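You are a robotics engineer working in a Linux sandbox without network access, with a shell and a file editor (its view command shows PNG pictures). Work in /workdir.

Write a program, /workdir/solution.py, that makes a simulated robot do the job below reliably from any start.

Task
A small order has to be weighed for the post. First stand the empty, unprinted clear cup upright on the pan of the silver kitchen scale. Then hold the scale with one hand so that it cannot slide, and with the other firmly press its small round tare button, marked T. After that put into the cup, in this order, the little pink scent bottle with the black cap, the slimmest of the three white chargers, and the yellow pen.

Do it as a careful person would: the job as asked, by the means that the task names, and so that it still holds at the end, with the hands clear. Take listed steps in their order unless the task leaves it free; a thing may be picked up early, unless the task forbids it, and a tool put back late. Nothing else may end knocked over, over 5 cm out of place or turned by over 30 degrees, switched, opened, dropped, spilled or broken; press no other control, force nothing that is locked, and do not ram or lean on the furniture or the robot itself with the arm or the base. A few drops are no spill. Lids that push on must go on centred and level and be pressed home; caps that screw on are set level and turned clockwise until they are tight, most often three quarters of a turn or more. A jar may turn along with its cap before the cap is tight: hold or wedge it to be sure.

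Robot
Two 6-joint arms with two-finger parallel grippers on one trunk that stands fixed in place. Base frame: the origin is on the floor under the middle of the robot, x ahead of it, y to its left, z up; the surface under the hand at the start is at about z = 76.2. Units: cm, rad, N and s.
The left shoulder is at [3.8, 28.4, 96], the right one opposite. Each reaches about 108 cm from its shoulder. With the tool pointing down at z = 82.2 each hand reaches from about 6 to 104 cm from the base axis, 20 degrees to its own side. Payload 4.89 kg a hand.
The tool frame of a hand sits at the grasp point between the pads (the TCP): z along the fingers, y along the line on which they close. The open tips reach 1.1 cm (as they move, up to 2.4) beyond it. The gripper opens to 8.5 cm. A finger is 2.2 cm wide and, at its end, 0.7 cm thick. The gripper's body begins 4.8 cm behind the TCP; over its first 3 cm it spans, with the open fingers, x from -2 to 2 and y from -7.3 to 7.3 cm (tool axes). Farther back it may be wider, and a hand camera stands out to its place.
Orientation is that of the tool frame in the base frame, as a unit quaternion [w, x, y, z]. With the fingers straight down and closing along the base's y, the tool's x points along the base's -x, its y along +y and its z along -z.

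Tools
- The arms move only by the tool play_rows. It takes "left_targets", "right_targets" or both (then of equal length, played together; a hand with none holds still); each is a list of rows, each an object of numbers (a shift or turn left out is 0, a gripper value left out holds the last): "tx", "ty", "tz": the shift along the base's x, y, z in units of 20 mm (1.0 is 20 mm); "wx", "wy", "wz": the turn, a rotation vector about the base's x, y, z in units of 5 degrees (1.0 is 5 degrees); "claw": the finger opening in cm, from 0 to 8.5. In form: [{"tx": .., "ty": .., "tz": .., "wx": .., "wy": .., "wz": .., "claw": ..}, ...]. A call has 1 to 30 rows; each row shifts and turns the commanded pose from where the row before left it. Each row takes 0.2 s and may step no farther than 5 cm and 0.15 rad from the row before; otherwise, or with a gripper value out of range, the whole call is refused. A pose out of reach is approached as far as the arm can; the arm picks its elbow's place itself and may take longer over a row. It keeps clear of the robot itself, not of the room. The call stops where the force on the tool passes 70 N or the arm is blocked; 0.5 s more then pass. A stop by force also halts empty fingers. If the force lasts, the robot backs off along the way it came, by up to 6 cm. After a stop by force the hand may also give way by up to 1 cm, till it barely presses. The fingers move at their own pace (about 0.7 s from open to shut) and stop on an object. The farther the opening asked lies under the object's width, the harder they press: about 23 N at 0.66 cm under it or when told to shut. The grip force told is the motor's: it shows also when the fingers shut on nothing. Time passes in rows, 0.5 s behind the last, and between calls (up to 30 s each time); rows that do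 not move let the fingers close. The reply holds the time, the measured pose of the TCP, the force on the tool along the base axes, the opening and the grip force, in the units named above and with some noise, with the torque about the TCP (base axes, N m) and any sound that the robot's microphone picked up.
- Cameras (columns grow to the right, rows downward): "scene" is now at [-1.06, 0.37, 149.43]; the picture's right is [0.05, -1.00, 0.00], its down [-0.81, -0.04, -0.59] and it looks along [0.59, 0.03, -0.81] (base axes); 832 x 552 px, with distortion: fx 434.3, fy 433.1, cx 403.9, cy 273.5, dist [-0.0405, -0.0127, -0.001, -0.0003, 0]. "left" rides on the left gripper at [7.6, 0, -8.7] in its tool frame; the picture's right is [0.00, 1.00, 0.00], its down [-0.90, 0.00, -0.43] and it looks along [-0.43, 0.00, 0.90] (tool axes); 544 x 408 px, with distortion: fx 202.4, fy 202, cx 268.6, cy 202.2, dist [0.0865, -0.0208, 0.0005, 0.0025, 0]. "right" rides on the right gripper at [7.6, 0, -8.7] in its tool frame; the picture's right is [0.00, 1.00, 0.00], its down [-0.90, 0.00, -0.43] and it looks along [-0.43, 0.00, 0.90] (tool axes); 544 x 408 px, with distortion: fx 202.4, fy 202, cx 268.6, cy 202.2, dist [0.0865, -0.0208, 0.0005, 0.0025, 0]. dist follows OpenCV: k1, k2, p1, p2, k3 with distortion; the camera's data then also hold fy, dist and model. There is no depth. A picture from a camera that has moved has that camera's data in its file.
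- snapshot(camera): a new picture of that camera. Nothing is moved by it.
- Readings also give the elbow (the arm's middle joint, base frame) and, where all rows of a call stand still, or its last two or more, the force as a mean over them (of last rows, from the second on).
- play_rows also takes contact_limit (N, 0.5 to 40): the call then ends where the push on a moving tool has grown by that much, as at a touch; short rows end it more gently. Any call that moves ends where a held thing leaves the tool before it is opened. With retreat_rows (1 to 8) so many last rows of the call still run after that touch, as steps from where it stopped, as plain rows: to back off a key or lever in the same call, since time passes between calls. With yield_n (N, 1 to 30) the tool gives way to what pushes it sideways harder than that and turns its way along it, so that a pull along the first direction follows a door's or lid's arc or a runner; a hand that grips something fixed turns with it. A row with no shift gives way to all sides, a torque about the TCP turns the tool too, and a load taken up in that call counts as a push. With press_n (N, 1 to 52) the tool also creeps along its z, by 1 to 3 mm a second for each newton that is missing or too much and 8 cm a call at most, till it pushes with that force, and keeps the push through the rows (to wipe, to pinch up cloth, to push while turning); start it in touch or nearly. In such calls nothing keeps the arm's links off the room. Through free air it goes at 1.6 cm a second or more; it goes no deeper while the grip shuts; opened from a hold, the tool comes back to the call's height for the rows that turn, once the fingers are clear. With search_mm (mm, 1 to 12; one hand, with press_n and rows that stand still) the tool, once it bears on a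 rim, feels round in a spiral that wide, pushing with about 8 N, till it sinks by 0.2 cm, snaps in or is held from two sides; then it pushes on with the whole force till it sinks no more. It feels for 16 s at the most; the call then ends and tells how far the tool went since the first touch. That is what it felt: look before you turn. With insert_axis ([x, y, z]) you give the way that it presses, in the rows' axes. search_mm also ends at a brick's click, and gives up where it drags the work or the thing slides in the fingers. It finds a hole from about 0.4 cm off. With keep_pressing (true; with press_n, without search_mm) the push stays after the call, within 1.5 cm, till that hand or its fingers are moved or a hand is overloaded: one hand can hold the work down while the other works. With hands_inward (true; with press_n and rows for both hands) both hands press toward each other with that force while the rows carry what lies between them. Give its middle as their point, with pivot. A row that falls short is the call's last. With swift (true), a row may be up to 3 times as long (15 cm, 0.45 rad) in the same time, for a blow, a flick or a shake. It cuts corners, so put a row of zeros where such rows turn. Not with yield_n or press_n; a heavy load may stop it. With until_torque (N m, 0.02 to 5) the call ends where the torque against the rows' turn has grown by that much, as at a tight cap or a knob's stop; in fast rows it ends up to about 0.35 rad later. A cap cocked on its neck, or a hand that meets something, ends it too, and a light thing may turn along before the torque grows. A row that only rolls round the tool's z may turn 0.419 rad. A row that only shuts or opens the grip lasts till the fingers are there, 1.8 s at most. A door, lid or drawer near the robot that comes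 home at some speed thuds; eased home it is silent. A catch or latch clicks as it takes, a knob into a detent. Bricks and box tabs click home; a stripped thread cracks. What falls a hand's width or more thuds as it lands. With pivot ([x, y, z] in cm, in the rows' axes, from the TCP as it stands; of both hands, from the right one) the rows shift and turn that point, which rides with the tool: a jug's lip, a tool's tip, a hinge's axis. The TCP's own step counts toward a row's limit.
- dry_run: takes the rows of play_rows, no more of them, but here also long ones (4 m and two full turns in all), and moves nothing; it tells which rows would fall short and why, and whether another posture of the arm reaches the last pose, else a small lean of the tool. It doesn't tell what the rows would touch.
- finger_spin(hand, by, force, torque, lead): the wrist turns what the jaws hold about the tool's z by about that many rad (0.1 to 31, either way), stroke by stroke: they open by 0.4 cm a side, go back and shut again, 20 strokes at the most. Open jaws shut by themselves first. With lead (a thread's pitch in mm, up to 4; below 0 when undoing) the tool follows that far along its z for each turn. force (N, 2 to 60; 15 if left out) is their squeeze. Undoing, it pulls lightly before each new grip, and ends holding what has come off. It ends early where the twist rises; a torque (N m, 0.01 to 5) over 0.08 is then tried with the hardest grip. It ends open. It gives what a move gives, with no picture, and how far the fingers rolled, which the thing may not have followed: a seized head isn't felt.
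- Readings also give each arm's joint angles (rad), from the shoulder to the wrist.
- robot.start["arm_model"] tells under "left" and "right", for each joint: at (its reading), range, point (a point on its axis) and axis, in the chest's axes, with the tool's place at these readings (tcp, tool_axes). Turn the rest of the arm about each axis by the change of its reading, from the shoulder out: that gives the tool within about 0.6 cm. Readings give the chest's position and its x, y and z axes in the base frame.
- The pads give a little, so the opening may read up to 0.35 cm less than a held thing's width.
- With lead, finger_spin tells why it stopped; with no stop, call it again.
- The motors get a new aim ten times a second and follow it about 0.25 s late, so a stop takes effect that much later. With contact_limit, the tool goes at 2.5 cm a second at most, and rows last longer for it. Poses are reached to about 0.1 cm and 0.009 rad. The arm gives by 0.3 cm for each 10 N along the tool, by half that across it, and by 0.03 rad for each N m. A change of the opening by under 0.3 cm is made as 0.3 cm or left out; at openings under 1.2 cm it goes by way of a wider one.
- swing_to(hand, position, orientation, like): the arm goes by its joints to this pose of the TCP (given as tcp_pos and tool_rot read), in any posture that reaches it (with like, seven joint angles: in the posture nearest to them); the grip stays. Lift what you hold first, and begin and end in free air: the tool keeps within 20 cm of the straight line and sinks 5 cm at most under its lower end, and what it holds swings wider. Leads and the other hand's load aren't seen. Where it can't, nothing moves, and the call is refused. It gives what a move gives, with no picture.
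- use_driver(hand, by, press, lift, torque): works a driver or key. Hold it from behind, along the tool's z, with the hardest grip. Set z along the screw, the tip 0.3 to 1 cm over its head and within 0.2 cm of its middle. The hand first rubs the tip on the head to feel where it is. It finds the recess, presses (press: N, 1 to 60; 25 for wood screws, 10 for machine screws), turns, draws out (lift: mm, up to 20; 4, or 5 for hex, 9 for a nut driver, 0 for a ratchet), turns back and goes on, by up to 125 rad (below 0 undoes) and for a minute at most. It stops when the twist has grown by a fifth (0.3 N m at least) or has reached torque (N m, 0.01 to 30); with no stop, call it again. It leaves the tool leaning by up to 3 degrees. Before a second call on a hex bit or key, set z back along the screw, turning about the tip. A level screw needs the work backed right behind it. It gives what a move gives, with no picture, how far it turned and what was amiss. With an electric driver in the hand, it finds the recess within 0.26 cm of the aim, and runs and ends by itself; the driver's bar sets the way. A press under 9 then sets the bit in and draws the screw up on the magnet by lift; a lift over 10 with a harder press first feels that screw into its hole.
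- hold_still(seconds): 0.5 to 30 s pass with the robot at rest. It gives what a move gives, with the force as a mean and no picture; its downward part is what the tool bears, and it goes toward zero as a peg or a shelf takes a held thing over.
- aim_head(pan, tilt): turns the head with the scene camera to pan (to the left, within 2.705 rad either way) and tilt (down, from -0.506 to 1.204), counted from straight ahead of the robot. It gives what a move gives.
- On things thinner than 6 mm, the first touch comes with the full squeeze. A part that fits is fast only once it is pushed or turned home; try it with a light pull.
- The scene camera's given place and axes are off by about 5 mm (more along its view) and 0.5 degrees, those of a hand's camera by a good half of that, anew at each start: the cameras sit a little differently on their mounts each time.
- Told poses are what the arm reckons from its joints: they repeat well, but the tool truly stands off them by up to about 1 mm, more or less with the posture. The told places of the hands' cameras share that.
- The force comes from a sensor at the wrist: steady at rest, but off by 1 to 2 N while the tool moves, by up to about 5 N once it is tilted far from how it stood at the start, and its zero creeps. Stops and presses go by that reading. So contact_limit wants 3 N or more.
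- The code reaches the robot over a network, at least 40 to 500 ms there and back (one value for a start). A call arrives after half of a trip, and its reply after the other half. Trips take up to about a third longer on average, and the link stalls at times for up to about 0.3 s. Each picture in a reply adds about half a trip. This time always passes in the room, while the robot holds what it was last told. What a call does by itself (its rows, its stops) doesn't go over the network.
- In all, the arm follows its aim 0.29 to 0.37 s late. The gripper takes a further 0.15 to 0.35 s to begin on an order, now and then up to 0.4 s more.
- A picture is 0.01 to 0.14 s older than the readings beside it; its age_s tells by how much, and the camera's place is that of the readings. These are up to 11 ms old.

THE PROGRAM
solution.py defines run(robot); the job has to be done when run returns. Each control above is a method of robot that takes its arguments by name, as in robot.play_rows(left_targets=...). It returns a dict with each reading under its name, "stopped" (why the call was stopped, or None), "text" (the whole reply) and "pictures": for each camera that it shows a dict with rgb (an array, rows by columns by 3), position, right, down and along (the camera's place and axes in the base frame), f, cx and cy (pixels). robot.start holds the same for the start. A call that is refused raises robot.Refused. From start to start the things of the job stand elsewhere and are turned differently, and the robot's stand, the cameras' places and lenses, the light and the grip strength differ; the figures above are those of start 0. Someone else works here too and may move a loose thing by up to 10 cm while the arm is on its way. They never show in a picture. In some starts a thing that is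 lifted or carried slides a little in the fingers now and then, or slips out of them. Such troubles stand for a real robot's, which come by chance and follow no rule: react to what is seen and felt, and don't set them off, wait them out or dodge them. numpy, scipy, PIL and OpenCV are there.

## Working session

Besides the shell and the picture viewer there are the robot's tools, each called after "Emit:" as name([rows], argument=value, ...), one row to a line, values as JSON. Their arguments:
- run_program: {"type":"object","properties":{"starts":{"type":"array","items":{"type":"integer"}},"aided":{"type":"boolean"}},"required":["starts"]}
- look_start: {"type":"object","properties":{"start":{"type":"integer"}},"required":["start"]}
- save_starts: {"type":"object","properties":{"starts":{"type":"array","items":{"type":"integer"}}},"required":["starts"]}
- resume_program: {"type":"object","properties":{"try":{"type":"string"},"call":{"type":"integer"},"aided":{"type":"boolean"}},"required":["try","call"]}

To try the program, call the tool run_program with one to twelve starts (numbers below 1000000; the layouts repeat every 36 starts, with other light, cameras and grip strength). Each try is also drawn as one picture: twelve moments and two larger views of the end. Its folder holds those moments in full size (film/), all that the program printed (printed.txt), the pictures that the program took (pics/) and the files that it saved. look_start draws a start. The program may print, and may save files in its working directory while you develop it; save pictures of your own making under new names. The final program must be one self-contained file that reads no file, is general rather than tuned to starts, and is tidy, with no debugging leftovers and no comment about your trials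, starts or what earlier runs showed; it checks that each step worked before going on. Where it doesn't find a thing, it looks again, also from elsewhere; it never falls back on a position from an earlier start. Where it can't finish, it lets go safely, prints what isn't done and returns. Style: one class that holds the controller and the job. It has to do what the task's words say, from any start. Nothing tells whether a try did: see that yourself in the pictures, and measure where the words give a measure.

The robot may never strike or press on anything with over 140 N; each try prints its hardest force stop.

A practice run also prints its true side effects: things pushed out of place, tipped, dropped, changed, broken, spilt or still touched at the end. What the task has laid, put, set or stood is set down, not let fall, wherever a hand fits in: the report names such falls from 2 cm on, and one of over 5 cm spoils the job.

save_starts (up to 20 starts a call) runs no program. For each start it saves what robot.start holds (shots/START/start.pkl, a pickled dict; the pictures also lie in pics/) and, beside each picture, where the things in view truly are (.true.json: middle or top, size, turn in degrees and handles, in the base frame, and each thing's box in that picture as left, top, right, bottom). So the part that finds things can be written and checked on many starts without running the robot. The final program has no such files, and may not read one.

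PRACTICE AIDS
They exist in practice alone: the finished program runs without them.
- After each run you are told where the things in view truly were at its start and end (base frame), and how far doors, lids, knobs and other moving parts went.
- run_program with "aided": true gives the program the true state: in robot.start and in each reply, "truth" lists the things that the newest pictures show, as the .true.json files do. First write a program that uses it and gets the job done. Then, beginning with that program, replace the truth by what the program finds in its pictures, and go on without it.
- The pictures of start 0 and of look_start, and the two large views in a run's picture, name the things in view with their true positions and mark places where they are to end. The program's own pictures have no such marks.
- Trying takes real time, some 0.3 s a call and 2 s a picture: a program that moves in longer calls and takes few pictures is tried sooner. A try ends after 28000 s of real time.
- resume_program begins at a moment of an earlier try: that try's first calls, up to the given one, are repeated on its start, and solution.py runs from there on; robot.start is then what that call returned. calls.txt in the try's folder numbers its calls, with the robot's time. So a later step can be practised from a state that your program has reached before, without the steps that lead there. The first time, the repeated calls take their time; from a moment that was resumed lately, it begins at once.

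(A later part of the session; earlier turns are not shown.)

View /tmp/end_a.png

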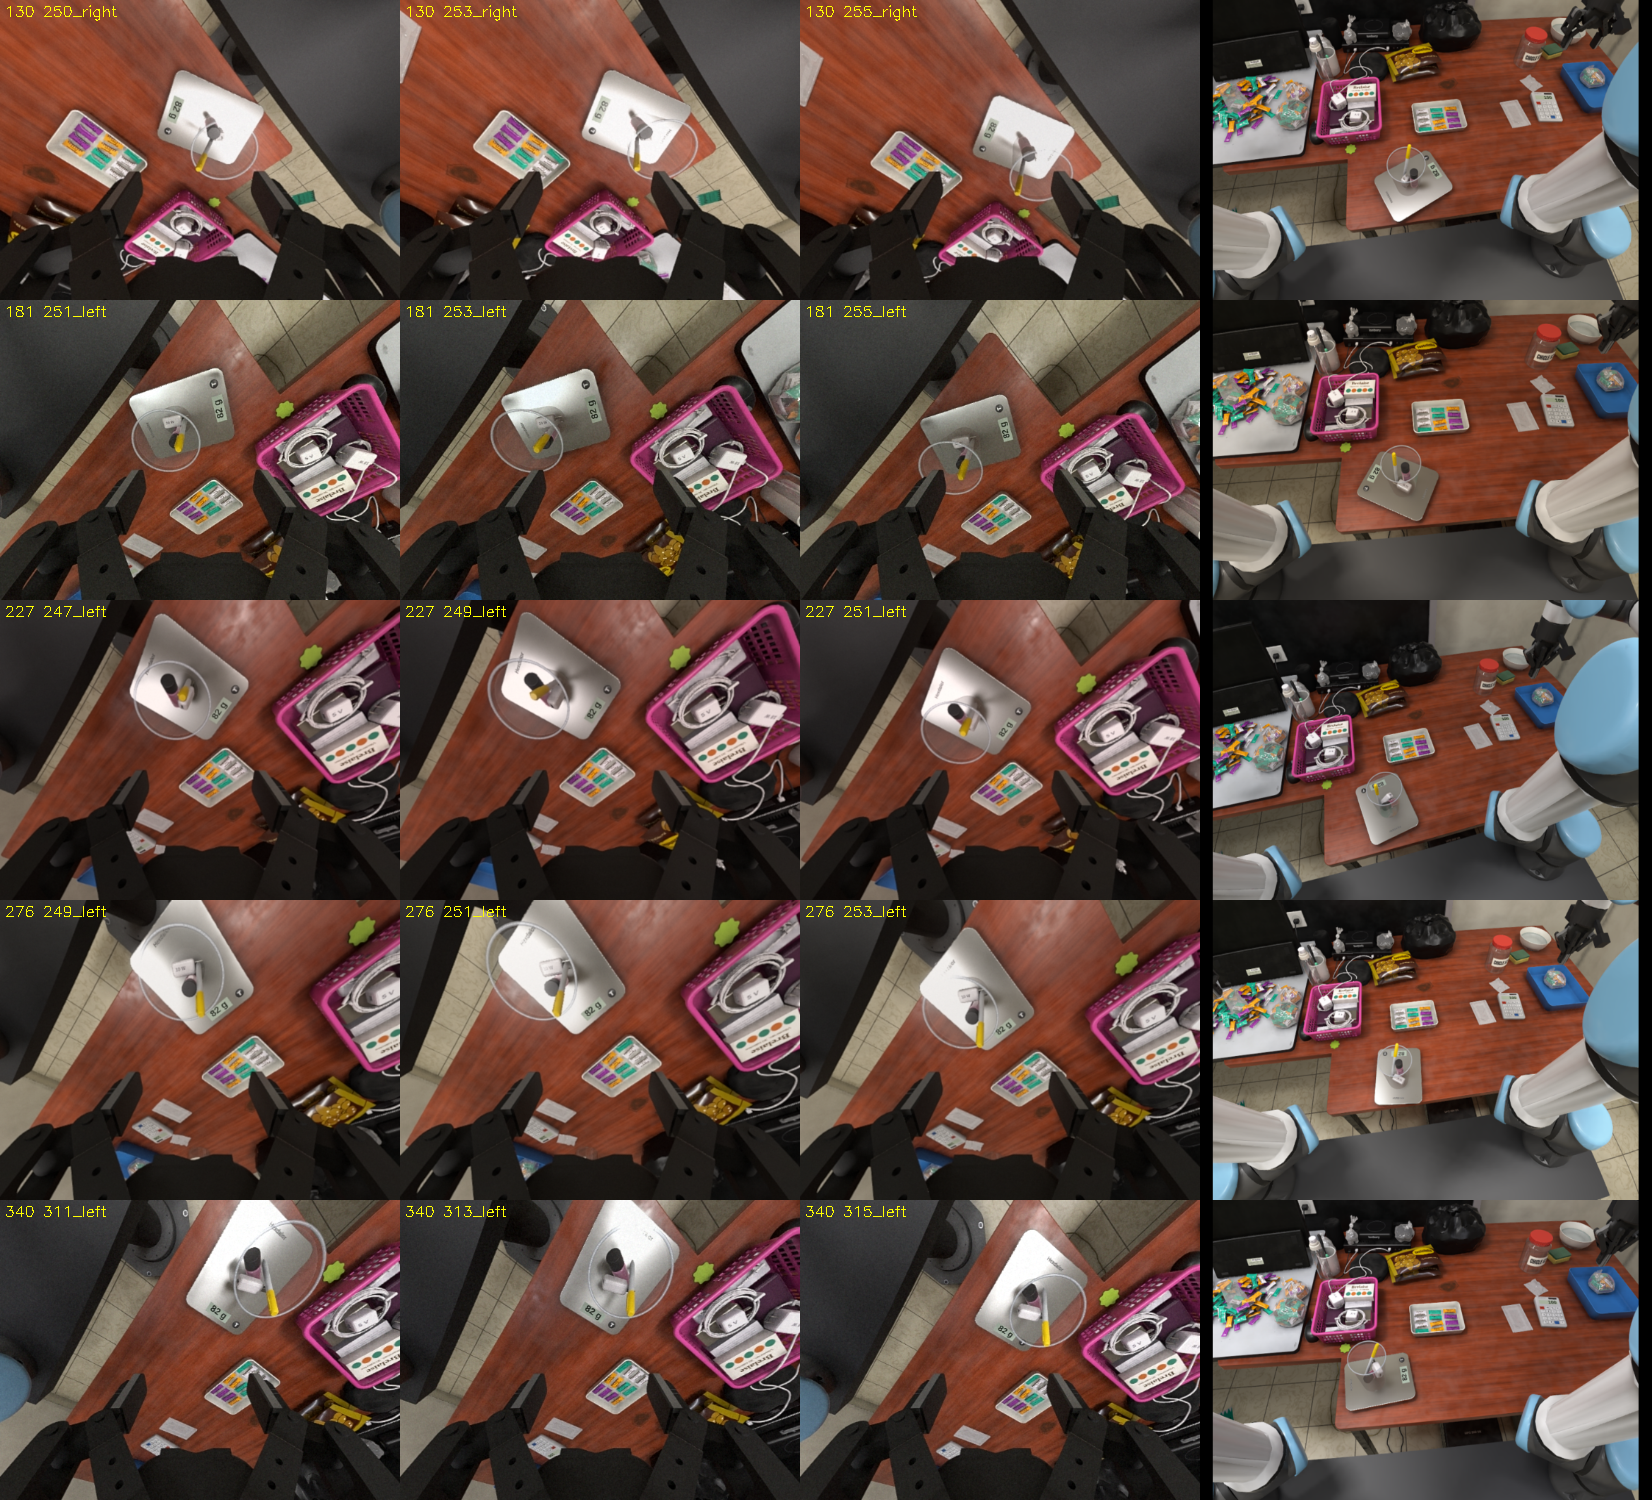

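View /tmp/end_b.png

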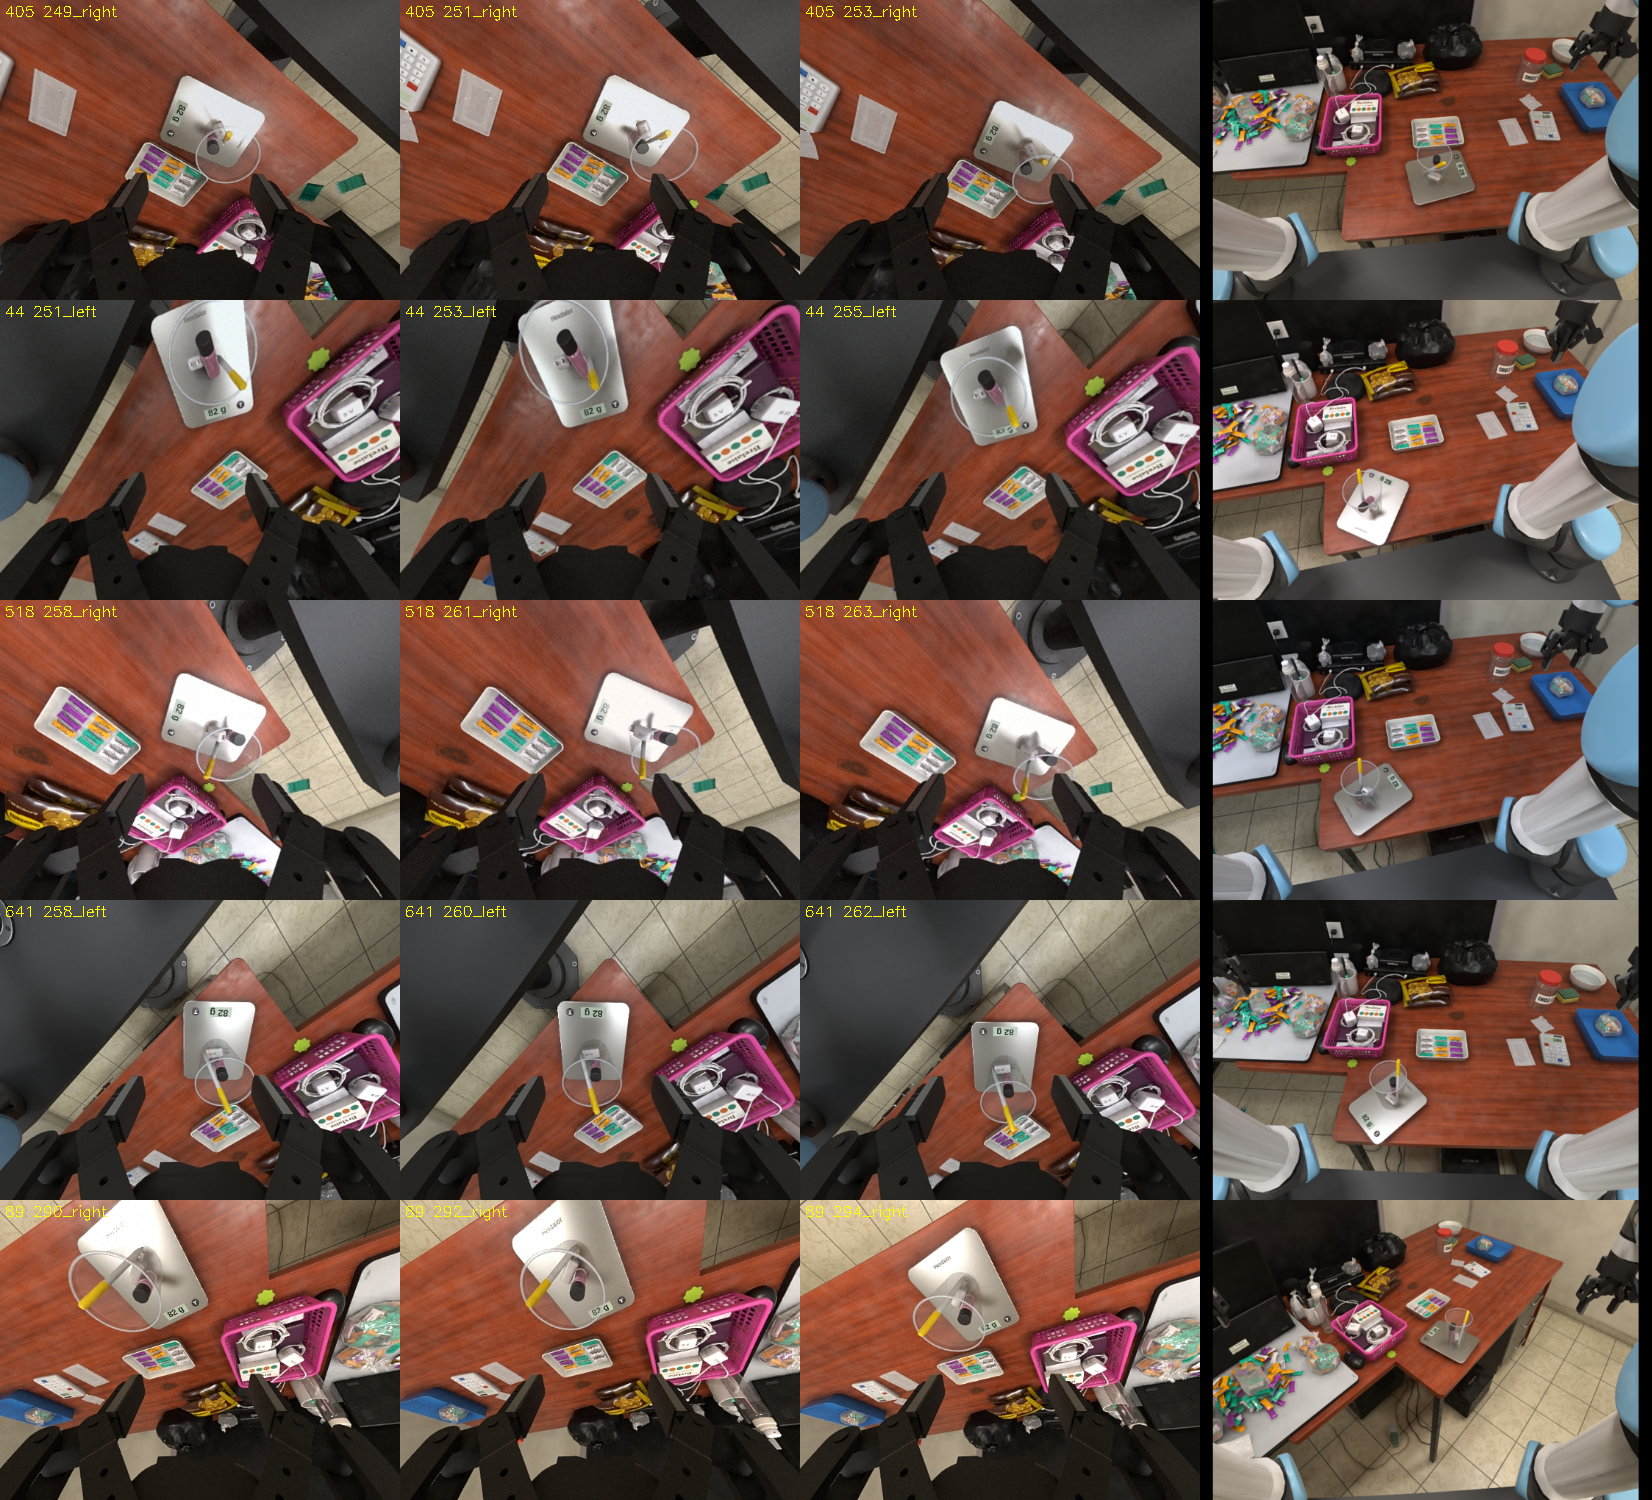

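```bash
cd /workdir; head -5 runs/051_start340/calls.txt; echo; for s in 340 89 44; do echo "== $s"; awk 'NR>=170' runs/051_start$s/calls.txt | cut -c1-60 | awk '{printf "%s | ", $0} END{print ""}' | cut -c1-6000; done; for d in runs/051_start*; do echo $d $(ls $d/pics/*.png | wc -l) $(ls $d/pics | grep png | sed 's/.png//' | tr '\n' ' '); done
```

```text
1 2.9 s play_rows
2 4.2 s play_rows
3 4.3 s snapshot
4 7.7 s play_rows
5 7.8 s snapshot

== 340
170 287.7 s play_rows | 171 289.7 s play_rows | 172 290.6 s play_rows | 173 290.7 s snapshot | 174 291.9 s play_rows | 175 292.0 s snapshot | 176 293.3 s play_rows | 177 293.4 s snapshot | 178 302.0 s play_rows | 179 302.1 s snapshot | 180 318.4 s dry_run | 181 320.7 s play_rows | 182 320.9 s snapshot | 183 322.0 s play_rows | 184 322.1 s snapshot | 185 323.3 s play_rows | 186 323.4 s snapshot | 187 337.0 s dry_run | 188 338.3 s play_rows | 189 339.6 s play_rows | 190 339.7 s snapshot | 191 340.9 s play_rows | 192 341.0 s snapshot | 193 342.2 s play_rows | 194 342.3 s snapshot | 195 358.0 s dry_run | 196 359.4 s play_rows | 197 362.9 s play_rows | 198 364.5 s play_rows | 199 368.2 s play_rows | 200 368.4 s snapshot | 201 370.0 s play_rows | 202 372.6 s play_rows | 203 373.4 s play_rows | 204 375.3 s play_rows | 205 376.6 s play_rows | 206 377.1 s dry_run | 207 378.8 s play_rows | 208 381.5 s play_rows | 209 385.8 s play_rows | 210 387.2 s play_rows | 211 387.4 s snapshot | 212 389.0 s play_rows | 213 391.1 s play_rows | 214 392.8 s play_rows | 215 394.3 s play_rows | 216 394.4 s dry_run | 217 395.5 s play_rows | 218 397.0 s play_rows | 219 397.1 s snapshot | 220 398.3 s play_rows | 221 398.4 s snapshot | 222 399.6 s play_rows | 223 399.7 s snapshot | 224 412.9 s play_rows | 225 413.0 s snapshot | 226 422.7 s dry_run | 227 427.0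 s play_rows | 228 427.1 s snapshot | 229 429.1 s play_rows | 230 429.2 s snapshot | 231 430.4 s play_rows | 232 430.6 s snapshot | 233 439.0 s dry_run | 234 441.9 s play_rows | 235 443.0 s play_rows | 236 446.7 s play_rows | 237 446.8 s snapshot | 238 448.2 s play_rows | 239 450.4 s play_rows | 240 452.3 s play_rows | 241 454.8 s play_rows | 242 455.0 s dry_run | 243 456.3 s play_rows | 244 460.4 s play_rows | 245 462.7 s play_rows | 246 463.6 s play_rows | 247 463.8 s snapshot | 248 464.8 s play_rows | 249 471.5 s play_rows | 250 478.2 s play_rows | 251 484.9 s play_rows | 252 487.4 s play_rows | 253 489.7 s play_rows | 254 490.0 s dry_run | 255 491.0 s play_rows | 256 493.3 s play_rows | 257 494.2 s play_rows | 258 494.3 s snapshot | 259 495.4 s play_rows | 260 502.1 s play_rows | 261 508.9 s play_rows | 262 515.5 s play_rows | 263 522.2 s play_rows | 264 525.8 s play_rows | 265 527.2 s play_rows | 266 529.1 s play_rows | 267 529.4 s dry_run | 268 530.5 s play_rows | 269 532.4 s play_rows | 270 532.5 s snapshot | 271 533.8 s play_rows | 272 534.0 s snapshot | 273 535.1 s play_rows | 274 535.2 s snapshot | 275 545.4 s play_rows | 
== 89
170 330.7 s play_rows | 171 331.7 s play_rows | 172 333.6 s play_rows | 173 335.0 s play_rows | 174 335.4 s dry_run | 175 336.9 s play_rows | 176 339.4 s play_rows | 177 341.1 s play_rows | 178 342.5 s play_rows | 179 342.5 s snapshot | 180 344.0 s play_rows | 181 345.9 s play_rows | 182 347.7 s play_rows | 183 349.2 s play_rows | 184 350.3 s play_rows | 185 354.9 s play_rows | 186 354.9 s dry_run | 187 358.1 s play_rows | 188 358.1 s snapshot | 189 359.5 s play_rows | 190 359.6 s snapshot | 191 360.8 s play_rows | 192 360.8 s snapshot | 193 374.2 s play_rows | 194 374.2 s snapshot | 195 386.2 s dry_run | 196 390.3 s play_rows | 197 390.4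 s snapshot | 198 392.5 s play_rows | 199 392.5 s snapshot | 200 393.9 s play_rows | 201 393.9 s snapshot | 202 404.7 s dry_run | 203 406.9 s play_rows | 204 407.8 s play_rows | 205 411.5 s play_rows | 206 411.6 s snapshot | 207 413.0 s play_rows | 208 415.2 s play_rows | 209 417.1 s play_rows | 210 419.6 s play_rows | 211 419.9 s dry_run | 212 421.8 s play_rows | 213 424.1 s play_rows | 214 429.2 s play_rows | 215 430.1 s play_rows | 216 430.2 s snapshot | 217 431.3 s play_rows | 218 438.0 s play_rows | 219 444.8 s play_rows | 220 447.0 s play_rows | 221 448.9 s play_rows | 222 449.1 s dry_run | 223 450.3 s play_rows | 224 452.2 s play_rows | 225 453.1 s play_rows | 226 453.2 s snapshot | 227 454.2 s play_rows | 228 461.0 s play_rows | 229 467.7 s play_rows | 230 469.9 s play_rows | 231 471.8 s play_rows | 232 472.0 s dry_run | 233 473.2 s play_rows | 234 474.1 s play_rows | 235 475.1 s play_rows | 236 475.1 s snapshot | 237 476.2 s play_rows | 238 482.9 s play_rows | 239 489.6 s play_rows | 240 496.4 s play_rows | 241 503.1 s play_rows | 242 506.8 s play_rows | 243 508.4 s play_rows | 244 510.3 s play_rows | 245 511.4 s play_rows | 246 516.1 s play_rows | 247 516.2 s dry_run | 248 519.4 s play_rows | 249 519.4 s snapshot | 250 520.6 s play_rows | 251 520.7 s snapshot | 252 521.9 s play_rows | 253 521.9 s snapshot | 254 531.1 s play_rows | 
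== 44
170 362.1 s snapshot | 171 363.6 s play_rows | 172 363.9 s snapshot | 173 365.5 s play_rows | 174 365.7 s snapshot | 175 380.2 s play_rows | 176 380.5 s snapshot | 177 392.7 s dry_run | 178 397.2 s play_rows | 179 397.5 s snapshot | 180 399.9 s play_rows | 181 400.3 s snapshot | 182 401.8 s play_rows | 183 402.1 s snapshot | 184 413.8 s dry_run | 185 416.9 s play_rows | 186 418.0 s play_rows | 187 422.0 s play_rows | 188 422.3 s snapshot | 189 424.1 s play_rows | 190 426.5 s play_rows | 191 428.7 s play_rows | 192 431.5 s play_rows | 193 431.9 s dry_run | 194 433.6 s play_rows | 195 437.3 s play_rows | 196 440.3 s play_rows | 197 441.4 s play_rows | 198 441.7 s snapshot | 199 443.1 s play_rows | 200 450.1 s play_rows | 201 457.1 s play_rows | 202 464.0 s play_rows | 203 470.9 s play_rows | 204 474.9 s play_rows | 205 476.7 s play_rows | 206 478.8 s play_rows | 207 479.1 s dry_run | 208 480.2 s play_rows | 209 482.4 s play_rows | 210 482.7 s snapshot | 211 484.2 s play_rows | 212 484.5 s snapshot | 213 485.9 s play_rows | 214 486.2 s snapshot | 215 494.9 s play_rows | 
runs/051_start130 65 000_left 000_right 000_scene 003_left 006_left 008_left 010_left 013_left 015_left 019_right 022_right 024_right 026_right 029_right 031_right 034_scene 035_scene 038_right 041_right 043_right 046_scene 050_right 052_right 054_right 059_right 063_right 070_right 080_right 082_right 084_right 088_right 090_right 092_right 099_right 106_left 119_right 121_right 123_right 126_scene 129_left 132_left 134_left 140_left 152_left 162_right 164_right 166_right 169_scene 173_left 175_left 177_left 183_left 195_left 205_right 207_right 209_right 212_scene 215_left 217_left 219_left 225_left 236_left 250_right 253_right 255_right
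runs/051_start181 65 000_left 000_right 000_scene 003_left 006_left 008_left 010_left 013_left 016_left 020_right 023_right 025_right 027_right 030_right 033_right 036_scene 037_scene 040_left 043_left 045_left 048_scene 052_right 054_right 056_right 061_right 065_right 072_right 083_left 085_left 088_left 091_left 094_left 096_left 103_right 110_left 123_left 125_left 127_left 130_scene 133_left 136_left 138_left 144_left 156_left 165_left 167_left 169_left 172_scene 176_left 178_left 180_left 186_left 197_left 206_left 208_left 210_left 213_scene 216_left 219_left 221_left 227_left 237_left 251_left 253_left 255_left
runs/051_start227 65 000_left 000_right 000_scene 003_left 006_left 008_left 010_left 013_left 015_left 019_right 022_right 024_right 026_right 029_right 031_right 034_scene 035_scene 038_left 041_left 043_left 046_scene 050_right 052_right 054_right 059_right 063_right 069_right 081_left 083_left 085_left 089_left 091_left 093_left 100_right 107_left 119_left 121_left 123_left 126_scene 129_left 131_left 134_left 140_left 152_left 161_left 163_left 165_left 168_scene 172_left 174_left 176_left 182_left 194_left 203_left 205_left 207_left 210_scene 213_left 215_left 217_left 223_left 234_left 247_left 249_left 251_left
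runs/051_start276 65 000_left 000_right 000_scene 003_left 006_left 008_left 010_left 013_left 015_left 019_right 022_right 024_right 026_right 029_right 031_right 034_scene 035_scene 038_left 041_left 043_left 046_scene 050_right 052_right 054_right 059_right 063_right 069_right 081_left 083_left 085_left 089_left 091_left 093_left 100_right 107_left 119_left 122_left 124_left 127_scene 130_left 133_left 135_left 141_left 153_left 162_left 164_left 166_left 169_scene 173_left 175_left 177_left 183_left 195_left 204_left 206_left 208_left 211_scene 214_left 216_left 219_left 224_left 235_left 249_left 251_left 253_left
runs/051_start340 81 000_left 000_right 000_scene 003_left 006_left 008_left 010_left 013_left 015_left 019_right 021_right 024_right 026_right 028_right 031_right 034_scene 035_scene 038_left 041_left 043_left 046_scene 050_right 052_right 054_right 059_right 063_right 069_right 080_left 083_left 085_left 089_left 091_left 093_left 100_left 107_right 119_left 122_left 124_left 127_scene 130_left 132_left 135_left 141_left 153_left 162_left 164_left 166_left 169_left 171_left 174_left 177_left 179_left 181_left 186_left 189_left 194_left 204_left 206_left 208_left 211_scene 215_left 217_left 219_left 224_left 226_left 228_left 235_left 247_left 256_left 258_left 260_left 262_scene 265_left 267_left 269_left 275_left 286_left 298_left 311_left 313_left 315_left
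runs/051_start405 65 000_left 000_right 000_scene 003_left 006_left 008_left 010_left 013_left 015_left 019_right 021_right 024_right 026_right 028_right 031_right 034_scene 035_scene 038_right 041_right 043_right 046_scene 050_right 052_right 054_right 059_right 063_right 069_right 079_right 081_right 083_right 087_right 089_right 091_right 098_left 106_right 118_right 120_right 122_right 125_scene 129_left 131_left 133_left 139_left 151_left 161_right 163_right 166_right 168_scene 172_left 174_left 176_left 182_left 193_left 203_right 205_right 207_right 210_scene 213_left 215_left 217_left 223_left 234_left 249_right 251_right 253_right
runs/051_start44 65 000_left 000_right 000_scene 003_left 006_left 008_left 011_left 013_left 016_left 020_right 023_right 025_right 028_right 030_right 033_right 036_scene 037_scene 040_left 043_left 045_left 048_scene 052_right 054_right 056_right 061_right 065_right 072_right 084_left 086_left 088_left 092_left 094_left 096_left 103_right 110_left 122_left 125_left 127_left 130_scene 133_left 135_left 138_left 144_left 155_left 165_left 167_left 169_left 172_scene 176_left 178_left 180_left 186_left 197_left 206_left 208_left 210_left 213_scene 216_left 218_left 221_left 226_left 237_left 251_left 253_left 255_left
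runs/051_start518 68 000_left 000_right 000_scene 003_left 006_left 008_left 010_left 013_left 015_left 019_right 021_right 024_right 026_right 028_right 031_right 034_scene 035_scene 038_left 041_left 043_left 046_scene 050_right 052_right 054_right 059_right 063_right 069_right 079_right 081_right 083_right 087_right 089_right 091_right 098_right 105_left 118_right 120_right 122_right 125_scene 129_left 131_left 133_left 139_left 151_left 161_right 163_right 166_right 168_scene 172_left 174_left 176_left 181_left 183_left 185_left 192_left 203_left 213_right 215_right 217_right 220_scene 223_left 225_left 227_left 233_left 244_left 258_right 261_right 263_right
runs/051_start641 68 000_left 000_right 000_scene 004_left 006_left 008_left 011_left 013_left 016_left 020_right 022_right 025_right 027_right 029_right 032_right 034_scene 035_scene 038_left 041_left 043_left 046_scene 050_right 052_right 054_right 059_right 063_right 069_right 081_left 083_left 086_left 089_left 092_left 094_left 101_left 108_right 120_left 122_left 125_left 127_scene 130_left 133_left 135_left 141_left 153_left 162_left 164_left 166_left 169_scene 173_left 175_left 177_left 182_left 184_left 186_left 193_left 204_left 213_left 215_left 217_left 220_scene 223_left 226_left 228_left 234_left 244_left 258_left 260_left 262_left
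runs/051_start89 73 000_left 000_right 000_scene 003_left 006_left 008_left 010_left 013_left 015_left 019_right 021_right 024_right 026_right 028_right 031_right 033_scene 034_scene 037_right 039_right 042_right 045_scene 049_right 051_right 053_right 058_right 062_right 069_right 078_right 080_right 083_right 087_right 089_right 091_right 098_right 105_left 117_right 120_right 122_right 125_scene 129_left 131_left 133_left 140_left 151_left 162_right 164_right 166_right 169_scene 173_left 175_left 177_left 181_left 183_left 185_left 190_left 192_left 194_left 201_left 213_left 223_right 225_right 227_right 230_scene 233_left 235_left 237_left 243_left 254_left 265_left 276_left 290_right 292_right 294_right
```

```bash
cd /workdir; grep -n "    def " solution.py | sed -n 1,200p; sed -n '/def put_in_cup/,$p' solution.py | head -150
```

```text
73:    def __init__(self, robot):
94:    def unit(vectors):
98:    def turn(axis, degrees=np.degrees(1)):
103:    def level(heading):
108:    def bearing(vector):
112:    def facing(heading, tilt=0):
117:    def apart(first, second):
121:    def placed(balls, position, axes):
125:    def grid(low, high, step, heights):
130:    def disc(size):
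134:    def climb(score, steps, effort):
141:    def frame(self, z_axis, y_axis):
145:    def on_scale(self, place):
148:    def over_scale(self, points):
153:    def pose(self, hand):
158:    def shoulder(hand):
161:    def arm(self, hand, position, axes):
182:    def tip(opening):
186:    def hand_balls(self, opening):
198:    def limb_balls(self, hand, position, axes):
204:    def hand_for(self, *places):
209:    def path(self, hand, start, goal, step):
224:    def rows(poses):
232:    def can_go(self, legs, claw):
246:    def first_feasible(self, options):
254:    def play(self, hand, rows, **options):
267:    def drive(self, hand, position, axes=None, claw=None, step=4.0, **options):
276:    def move(self, hand, position, axes=None, claw=None, step=4.0):
281:    def feel(self, hand, position, step=0.6, force=4):
285:    def rise(self, hand, height):
294:    def travel(self, hand, position, axes, claw):
301:    def parking(self, hand):
304:    def park(self, *hands):
309:    def grip(self, hand, opening):
315:    def develop(self, camera, picture):
329:    def remount(self, view, mount):
334:    def look(self, camera):
338:    def project(view, points):
342:    def rays(self, view, pixels):
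346:    def sample(image, pixels):
350:    def calibrate(self, camera, views):
365:        def misses(mount):
381:    def balance(self, camera, views):
391:    def colour(self, view, name):
398:            def near(value, middle, spread):
414:    def overview(self):
420:    def survey(self):
435:    def look_round(self, hand, place, aside=0, height=CRUISE):
467:    def sweep(self, views):
469:        def detail(view):
473:        def plane(view, z):
477:        def product(one, two):
496:    def stereo(self, views):
506:    def shape(self, name, girth=1.0):
515:    def probe(self, view, shape, centre, axes, slack):
543:    def match(self, views, shape, centre, axes, slack=0.0):
551:    def verdict(self, views, shape, centre, axes, slack=0.0):
563:    def fit(self, name, views, centre, axes, slacks, girth=1.0):
569:        def shifted(change):
572:        def merit(change):
583:    def rim_match(self, views, centres):
598:    def button_match(self, views, centre, axes):
611:    def peaks(scores, count, radii):
618:    def distinct(self, fits, gap):
624:    def detect_cups(self, views, low, high, heights=(TABLE + CUP_HEIGHT, SCALE_TOP + CUP_HEIGHT)):
635:    def detect_scales(self, views, low, high):
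653:    def blobs(self, name, view):
661:    def guesses(self, name, views, centre, slack):
674:    def detect_items(self, name, views, low, high):
697:    def detect(self, name, views, near=None, reach=14):
703:    def places(self, name):
722:    def sight(self, name, place, aside):
730:    def seek(self, name):
753:    def track(self, name, view):
761:        def turned(fit):
764:        def stayed(fit):
775:    def ink(self, view):
782:    def read_display(self, views):
784:        def contrast(ink):
799:    def text_lengths(reading):
803:    def mismatch(ink, other):
812:    def differ(self, reading, earlier):
815:    def inspect(self):
834:    def cup_is_on_pan(self, tolerance):
840:    def item_balls(self, name):
845:    def height_map(self, name, cell):
864:    def clearance(self, name, cell=0.35):
873:        def room(balls):
879:    def bare_table(self):
884:    def darkness(self, views):
895:    def route(self, start, goal):
902:        def cost(via):
909:    def carry(self, position, axes, lowest):
918:        def height_for(first, last):
934:    def take_up(self, name, hand, width, balls):
943:    def unload(self):
948:    def let_go(self, extra, lift):
959:    def plan_cup_grasp(self, hand):
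974:    def stand_cup(self):
1019:    def touch_position(self, place, axes):
1023:    def touch_options(self, hand, place):
1041:    def plan_tare(self):
1043:        def merit(holder, presser, balls):
1047:        def way_in(touch):
1058:    def press(self, touch, force, **options):
1070:    def tare(self):
1096:    def rod_grasps(self, name):
1110:    def block_grasps(self, name):
1123:    def plan_grasp(self, name, hand):
1158:    def releases(self, name, hand, held, width):
1191:    def close_in(self, name, hand, grasp):
1193:        def demand(condition, trouble):
1218:    def pick(self, name):
1243:    def bring_over_cup(self, above, axes):
1261:    def put_in_cup(self):
1279:    def is_in_cup(self, found):
1283:    def has_arrived(self, name):
1298:    def add(self, name):
1316:    def set_down(self):
1331:    def stand_down(self):
1343:    def accomplish(self, title, step):
1356:    def work(self):
    def put_in_cup(self):
        """Lower the load into the cup and let go; where it meets something on the way, another spot is tried."""
        load, hand = self.load, self.load.hand
        for attempt in range(5):
            plan = self.first_feasible(self.releases(load.name, hand, load.balls, load.width))
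            above = plan.offset + (plan.entry + 3) * UP
            self.bring_over_cup(above, plan.axes)
            # The pen goes down among the other items, where a brisk touch would lever the bottle's cap off.
            short = self.feel(hand, self.known[CUP].centre + plan.offset - 0.2 * UP * (plan.fall < 0.1),
                              step=0.12 if load.name == PEN else 0.6, force=3)
            self.spots_in_cup.append(plan.spot)
            deep = short < 0.6 or plan.fall + short < min(3.3 + 0.6 * attempt, 4.5)
            if deep or (attempt >= 3 and short < plan.entry - 1):
                self.let_go(0.8, max(6, plan.entry - 4))
                return
            self.move(hand, self.known[CUP].centre + above, step=1.5)
        raise RuntimeError(f"the {load.name} does not go into the cup")

    def is_in_cup(self, found):
        wall = np.interp(found.centre[2] - SCALE_TOP, (0, CUP_HEIGHT), (CUP_FOOT + 0.7, CUP_RIM + 1.5))
        return self.apart(found.centre, self.known[CUP].centre) < wall

    def has_arrived(self, name):
        """Whether the scale has taken on weight, and the item does not lie beside the cup."""
        views = self.inspect()
        reading = self.read_display(views)
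        too_light = name == BOTTLE and max(self.text_lengths(reading)) < ONE_DIGIT
        if too_light or not self.differ(reading, self.reading):
            return False
        for found in self.detect(name, views, self.known[SCALE].centre, 11):
            on_pan = found.centre[2] < SCALE_TOP + 5
            if found.score >= (0.85 * FAIR[name] if on_pan else SURE[name]) and not self.is_in_cup(found):
                self.known[name] = found
                return False
        self.reading = reading
        return True

    def add(self, name):
        """Put an item into the cup, unless it has already slipped into it."""
        lost_near_cup = self.trail[name] and self.apart(self.trail[name][0], self.known[CUP].centre) < 20
        if lost_near_cup and self.has_arrived(name):
            return
        self.scene = self.overview()
        if self.is_in_cup(self.seek(name)):
            self.reading = self.read_display(self.inspect())
            return
        self.pick(name)
        self.put_in_cup()
        if not self.has_arrived(name):
            raise RuntimeError(f"the {name} is not in the cup")
        if not self.cup_is_on_pan(4.0):
            self.stand_cup()

    # ---------------------------------------------------------------- the whole job

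    def set_down(self):
        """Put the load on a patch of bare table near by, or else straight down."""
        hand = self.load.hand
        position, axes = self.pose(hand)
        cells = self.grid(*WORK_AREA, 1.0, [TABLE])[:, :, 0]
        costs = 0.005 * self.apart(cells, position) - cv2.GaussianBlur(self.bare_table(), (0, 0), 6)
        spots = cells.reshape(-1, 3)[np.argsort(costs + self.over_scale(cells), axis=None)]
        spots = spots[::5] - (axes @ self.load.balls[:, :3].mean(0)) * [1, 1, 0]
        with suppress(StopIteration, RuntimeError):
            spot = next(spot for spot in spots if all(self.arm(hand, spot + z * UP, axes).fits for z in (5, 25)))
            self.carry(spot + 12 * UP, axes, TABLE + 4)
        if self.load:
            self.feel(hand, np.r_[self.pose(hand)[0][:2], TABLE], force=3)
            self.let_go(2.0, 6)

    def stand_down(self):
        """Let go of a load safely, and take both hands out of the way."""
        with suppress(*self.troubles):
            if self.load:
                self.set_down()
        for hand in sorted(SIDE, key=lambda name: -self.pose(name)[0][2]):
            with suppress(*self.troubles):
                self.rise(hand, CRUISE)
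                for _ in range(8):
                    if self.drive(hand, *self.parking(hand)) < 1.5:
                        break

    def accomplish(self, title, step):
        """Try a step until it has worked; tells whether it did."""
        for _ in range(TRIES):
            try:
                step()
                return True
            except self.troubles as trouble:
                print(f"Could not yet {title}: {trouble}.")
                self.stand_down()
                if isinstance(trouble, LookupError):
                    break
        return False

    def work(self):
        steps = [("look the table over", self.survey), ("stand the cup on the scale", self.stand_cup),
                 ("tare the scale", self.tare), *((f"put the {name} into the cup", partial(self.add, name))
                                                  for name in ORDER)]
        while steps and self.accomplish(*steps[0]):
            del steps[0]
        self.accomplish("draw the hands back", partial(self.park, *SIDE))
        print("Not done: " + "; ".join(title for title, _ in steps) + "." if steps else "The order is weighed.")


def run(robot):
    Weighing(robot).work()
```

```bash
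cd /workdir; python - <<'E'
import cv2, numpy as np
def sheet(s, names, out, cols=4):
    ims=[]
    for n in names:
        im=cv2.imread(f'runs/051_start{s}/pics/{n}.png'); im=cv2.resize(im,(440,330))
        cv2.putText(im,f'{s} {n}',(4,16),0,0.5,(0,255,255),1); ims.append(im)
    while len(ims)%cols: ims.append(np.zeros_like(ims[0]))
    cv2.imwrite(out,np.vstack([np.hstack(ims[i:i+cols]) for i in range(0,len(ims),cols)]))
sheet(340,'119_left 124_left 141_left 153_left 162_left 166_left 169_left 177_left 181_left 186_left 189_left 194_left 204_left 208_left 215_left 224_left'.split(),'/tmp/s340.png')
sheet(89,'169_scene 173_left 177_left 181_left 185_left 190_left 194_left 201_left 213_left 254_left 265_left 276_left'.split(),'/tmp/s89.png')
E
sed -n '/def stand_cup/,/def touch_position/p;/def cup_is_on_pan/,/def item_balls/p;/def pick/,/def put_in_cup/p' solution.py
```

```text
    def cup_is_on_pan(self, tolerance):
        rim = self.known[CUP].centre
        return self.apart(rim, self.on_scale(PAN)) < tolerance and abs(rim[2] - SCALE_TOP - CUP_HEIGHT) < 0.9

    # ---------------------------------------------------------------- room to move

    def item_balls(self, name):
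    def stand_cup(self):
        """Take the cup by its wall and stand it on the middle of the pan."""
        self.clouds = []
        self.seek(SCALE)
        self.seek(CUP)
        if self.cup_is_on_pan(2.5):
            return
        hand = self.hand_for(self.known[CUP].centre, self.on_scale(PAN))
        self.park(OTHER[hand])
        grasp = self.plan_cup_grasp(hand)
        offset, axes = grasp.offset, grasp.axes
        self.travel(hand, self.known[CUP].centre + offset + 6 * UP, axes, 4.0)
        if self.track(CUP, self.look(hand)) > 1.5:
            raise RuntimeError("the cup has moved")
        rim = self.known[CUP].centre
        self.move(hand, rim + offset + 4.5 * UP)
        if self.feel(hand, rim + offset) > 0.6 or self.track(CUP, self.look(hand)) > 0.7:
            raise RuntimeError("the cup's wall is not between the fingers")
        width = self.grip(hand, 0)
        if not 0.1 < width < 1.1:
            self.grip(hand, 4.0)
            raise RuntimeError("the fingers did not shut on the cup's wall")
        self.take_up(CUP, hand, width, np.array([[*(rim - (CUP_HEIGHT - 3.4) * UP), 3.4], [*rim, CUP_RIM]]))

        lift = SCALE_TOP + CUP_HEIGHT + 2
        self.carry(np.r_[self.on_scale(PAN)[:2], lift] + offset, axes, TABLE + 2.5)
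        for _ in range(4):
            view = self.look(hand)
            if self.track(SCALE, view) == np.inf and self.track(SCALE, self.look("scene")) == np.inf:
                raise RuntimeError("the scale is not where it was")
            above = np.r_[self.on_scale(PAN)[:2], lift] + offset
            near = self.apart(above, self.pose(hand)[0]) < 0.8
            self.move(hand, above, step=2.0)
            if near:
                break
        self.feel(hand, above - 2.7 * UP, step=0.5, force=3)
        self.let_go(2.6, 7)
        self.known[CUP].centre = self.on_scale(PAN) + CUP_HEIGHT * UP
        self.clouds = []
        self.inspect()
        if not self.cup_is_on_pan(2.5):
            raise RuntimeError("the cup does not stand in the middle of the pan")

    # ---------------------------------------------------------------- taring

    def touch_position(self, place, axes):
    def pick(self, name):
        """Grasp an item that has just been found, and lift it clear of its place."""
        found = self.known[name]
        hand = found.views[0].camera
        tall = self.height_map(name, 1.0)[self.apart(self.grid(*WORK_AREA, 1.0, [0])[:, :, 0], found.centre) < 17].max()
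        if tall < CRUISE - 15:
            # Seen along its length, an item is not hidden by a wall beside it.
            skew = (self.bearing(found.axes[:, 2]) - self.bearing(found.centre - self.shoulder(hand)) + 90) % 180 - 90
            views = self.look_round(hand, found.centre, SIDE[hand] * np.clip(skew, -40, 40), max(tall + 9, TABLE + 20))
            closer = self.detect(name, views, found.centre, 3)[0] if views else found
            if closer.score < 0.85 * FAIR[name]:
                raise RuntimeError(f"the {name} has moved")
            closer.views = views or found.views
            found = self.known[name] = closer
        grasp = self.plan_grasp(name, hand)
        self.travel(hand, grasp.position + 12 * grasp.exit, grasp.axes, grasp.claw)
        try:
            width = self.close_in(name, hand, grasp)
        except RuntimeError:
            self.move(hand, grasp.position + 12 * grasp.exit, step=1.5)
            raise
        found = self.known[name]
        self.take_up(name, hand, width, self.placed(self.item_balls(name), found.centre, found.axes))
        self.move(hand, self.pose(hand)[0] + (13 if name == PEN and grasp.exit[2] < 1 else 4) * grasp.exit, step=1.5)

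    def bring_over_cup(self, above, axes):
        """Carry the load to a place counted from the rim's middle, by way of a look at the cup past the fingers."""
        hand, back = self.load.hand, self.unit(axes[:, 0] * [1, 1, 0])
        for shift in range(0, 16, 3):
            across, _, ahead = -(above - shift * back) @ axes - HAND_CAMERA
            if across > -0.4 * ahead:
                break
        for _ in range(4):
            self.carry(self.known[CUP].centre + above, axes, TABLE + 10)
            self.drive(hand, self.known[CUP].centre + above - shift * back, step=2.0)
            moved = self.track(CUP, self.look(hand))
            if moved < 1.5:
                self.move(hand, self.known[CUP].centre + above, axes, step=2.0)
                return
            if moved == np.inf and self.track(CUP, self.look("scene")) == np.inf:
                break
        raise RuntimeError("the cup is not where it was")

    def put_in_cup(self):
```

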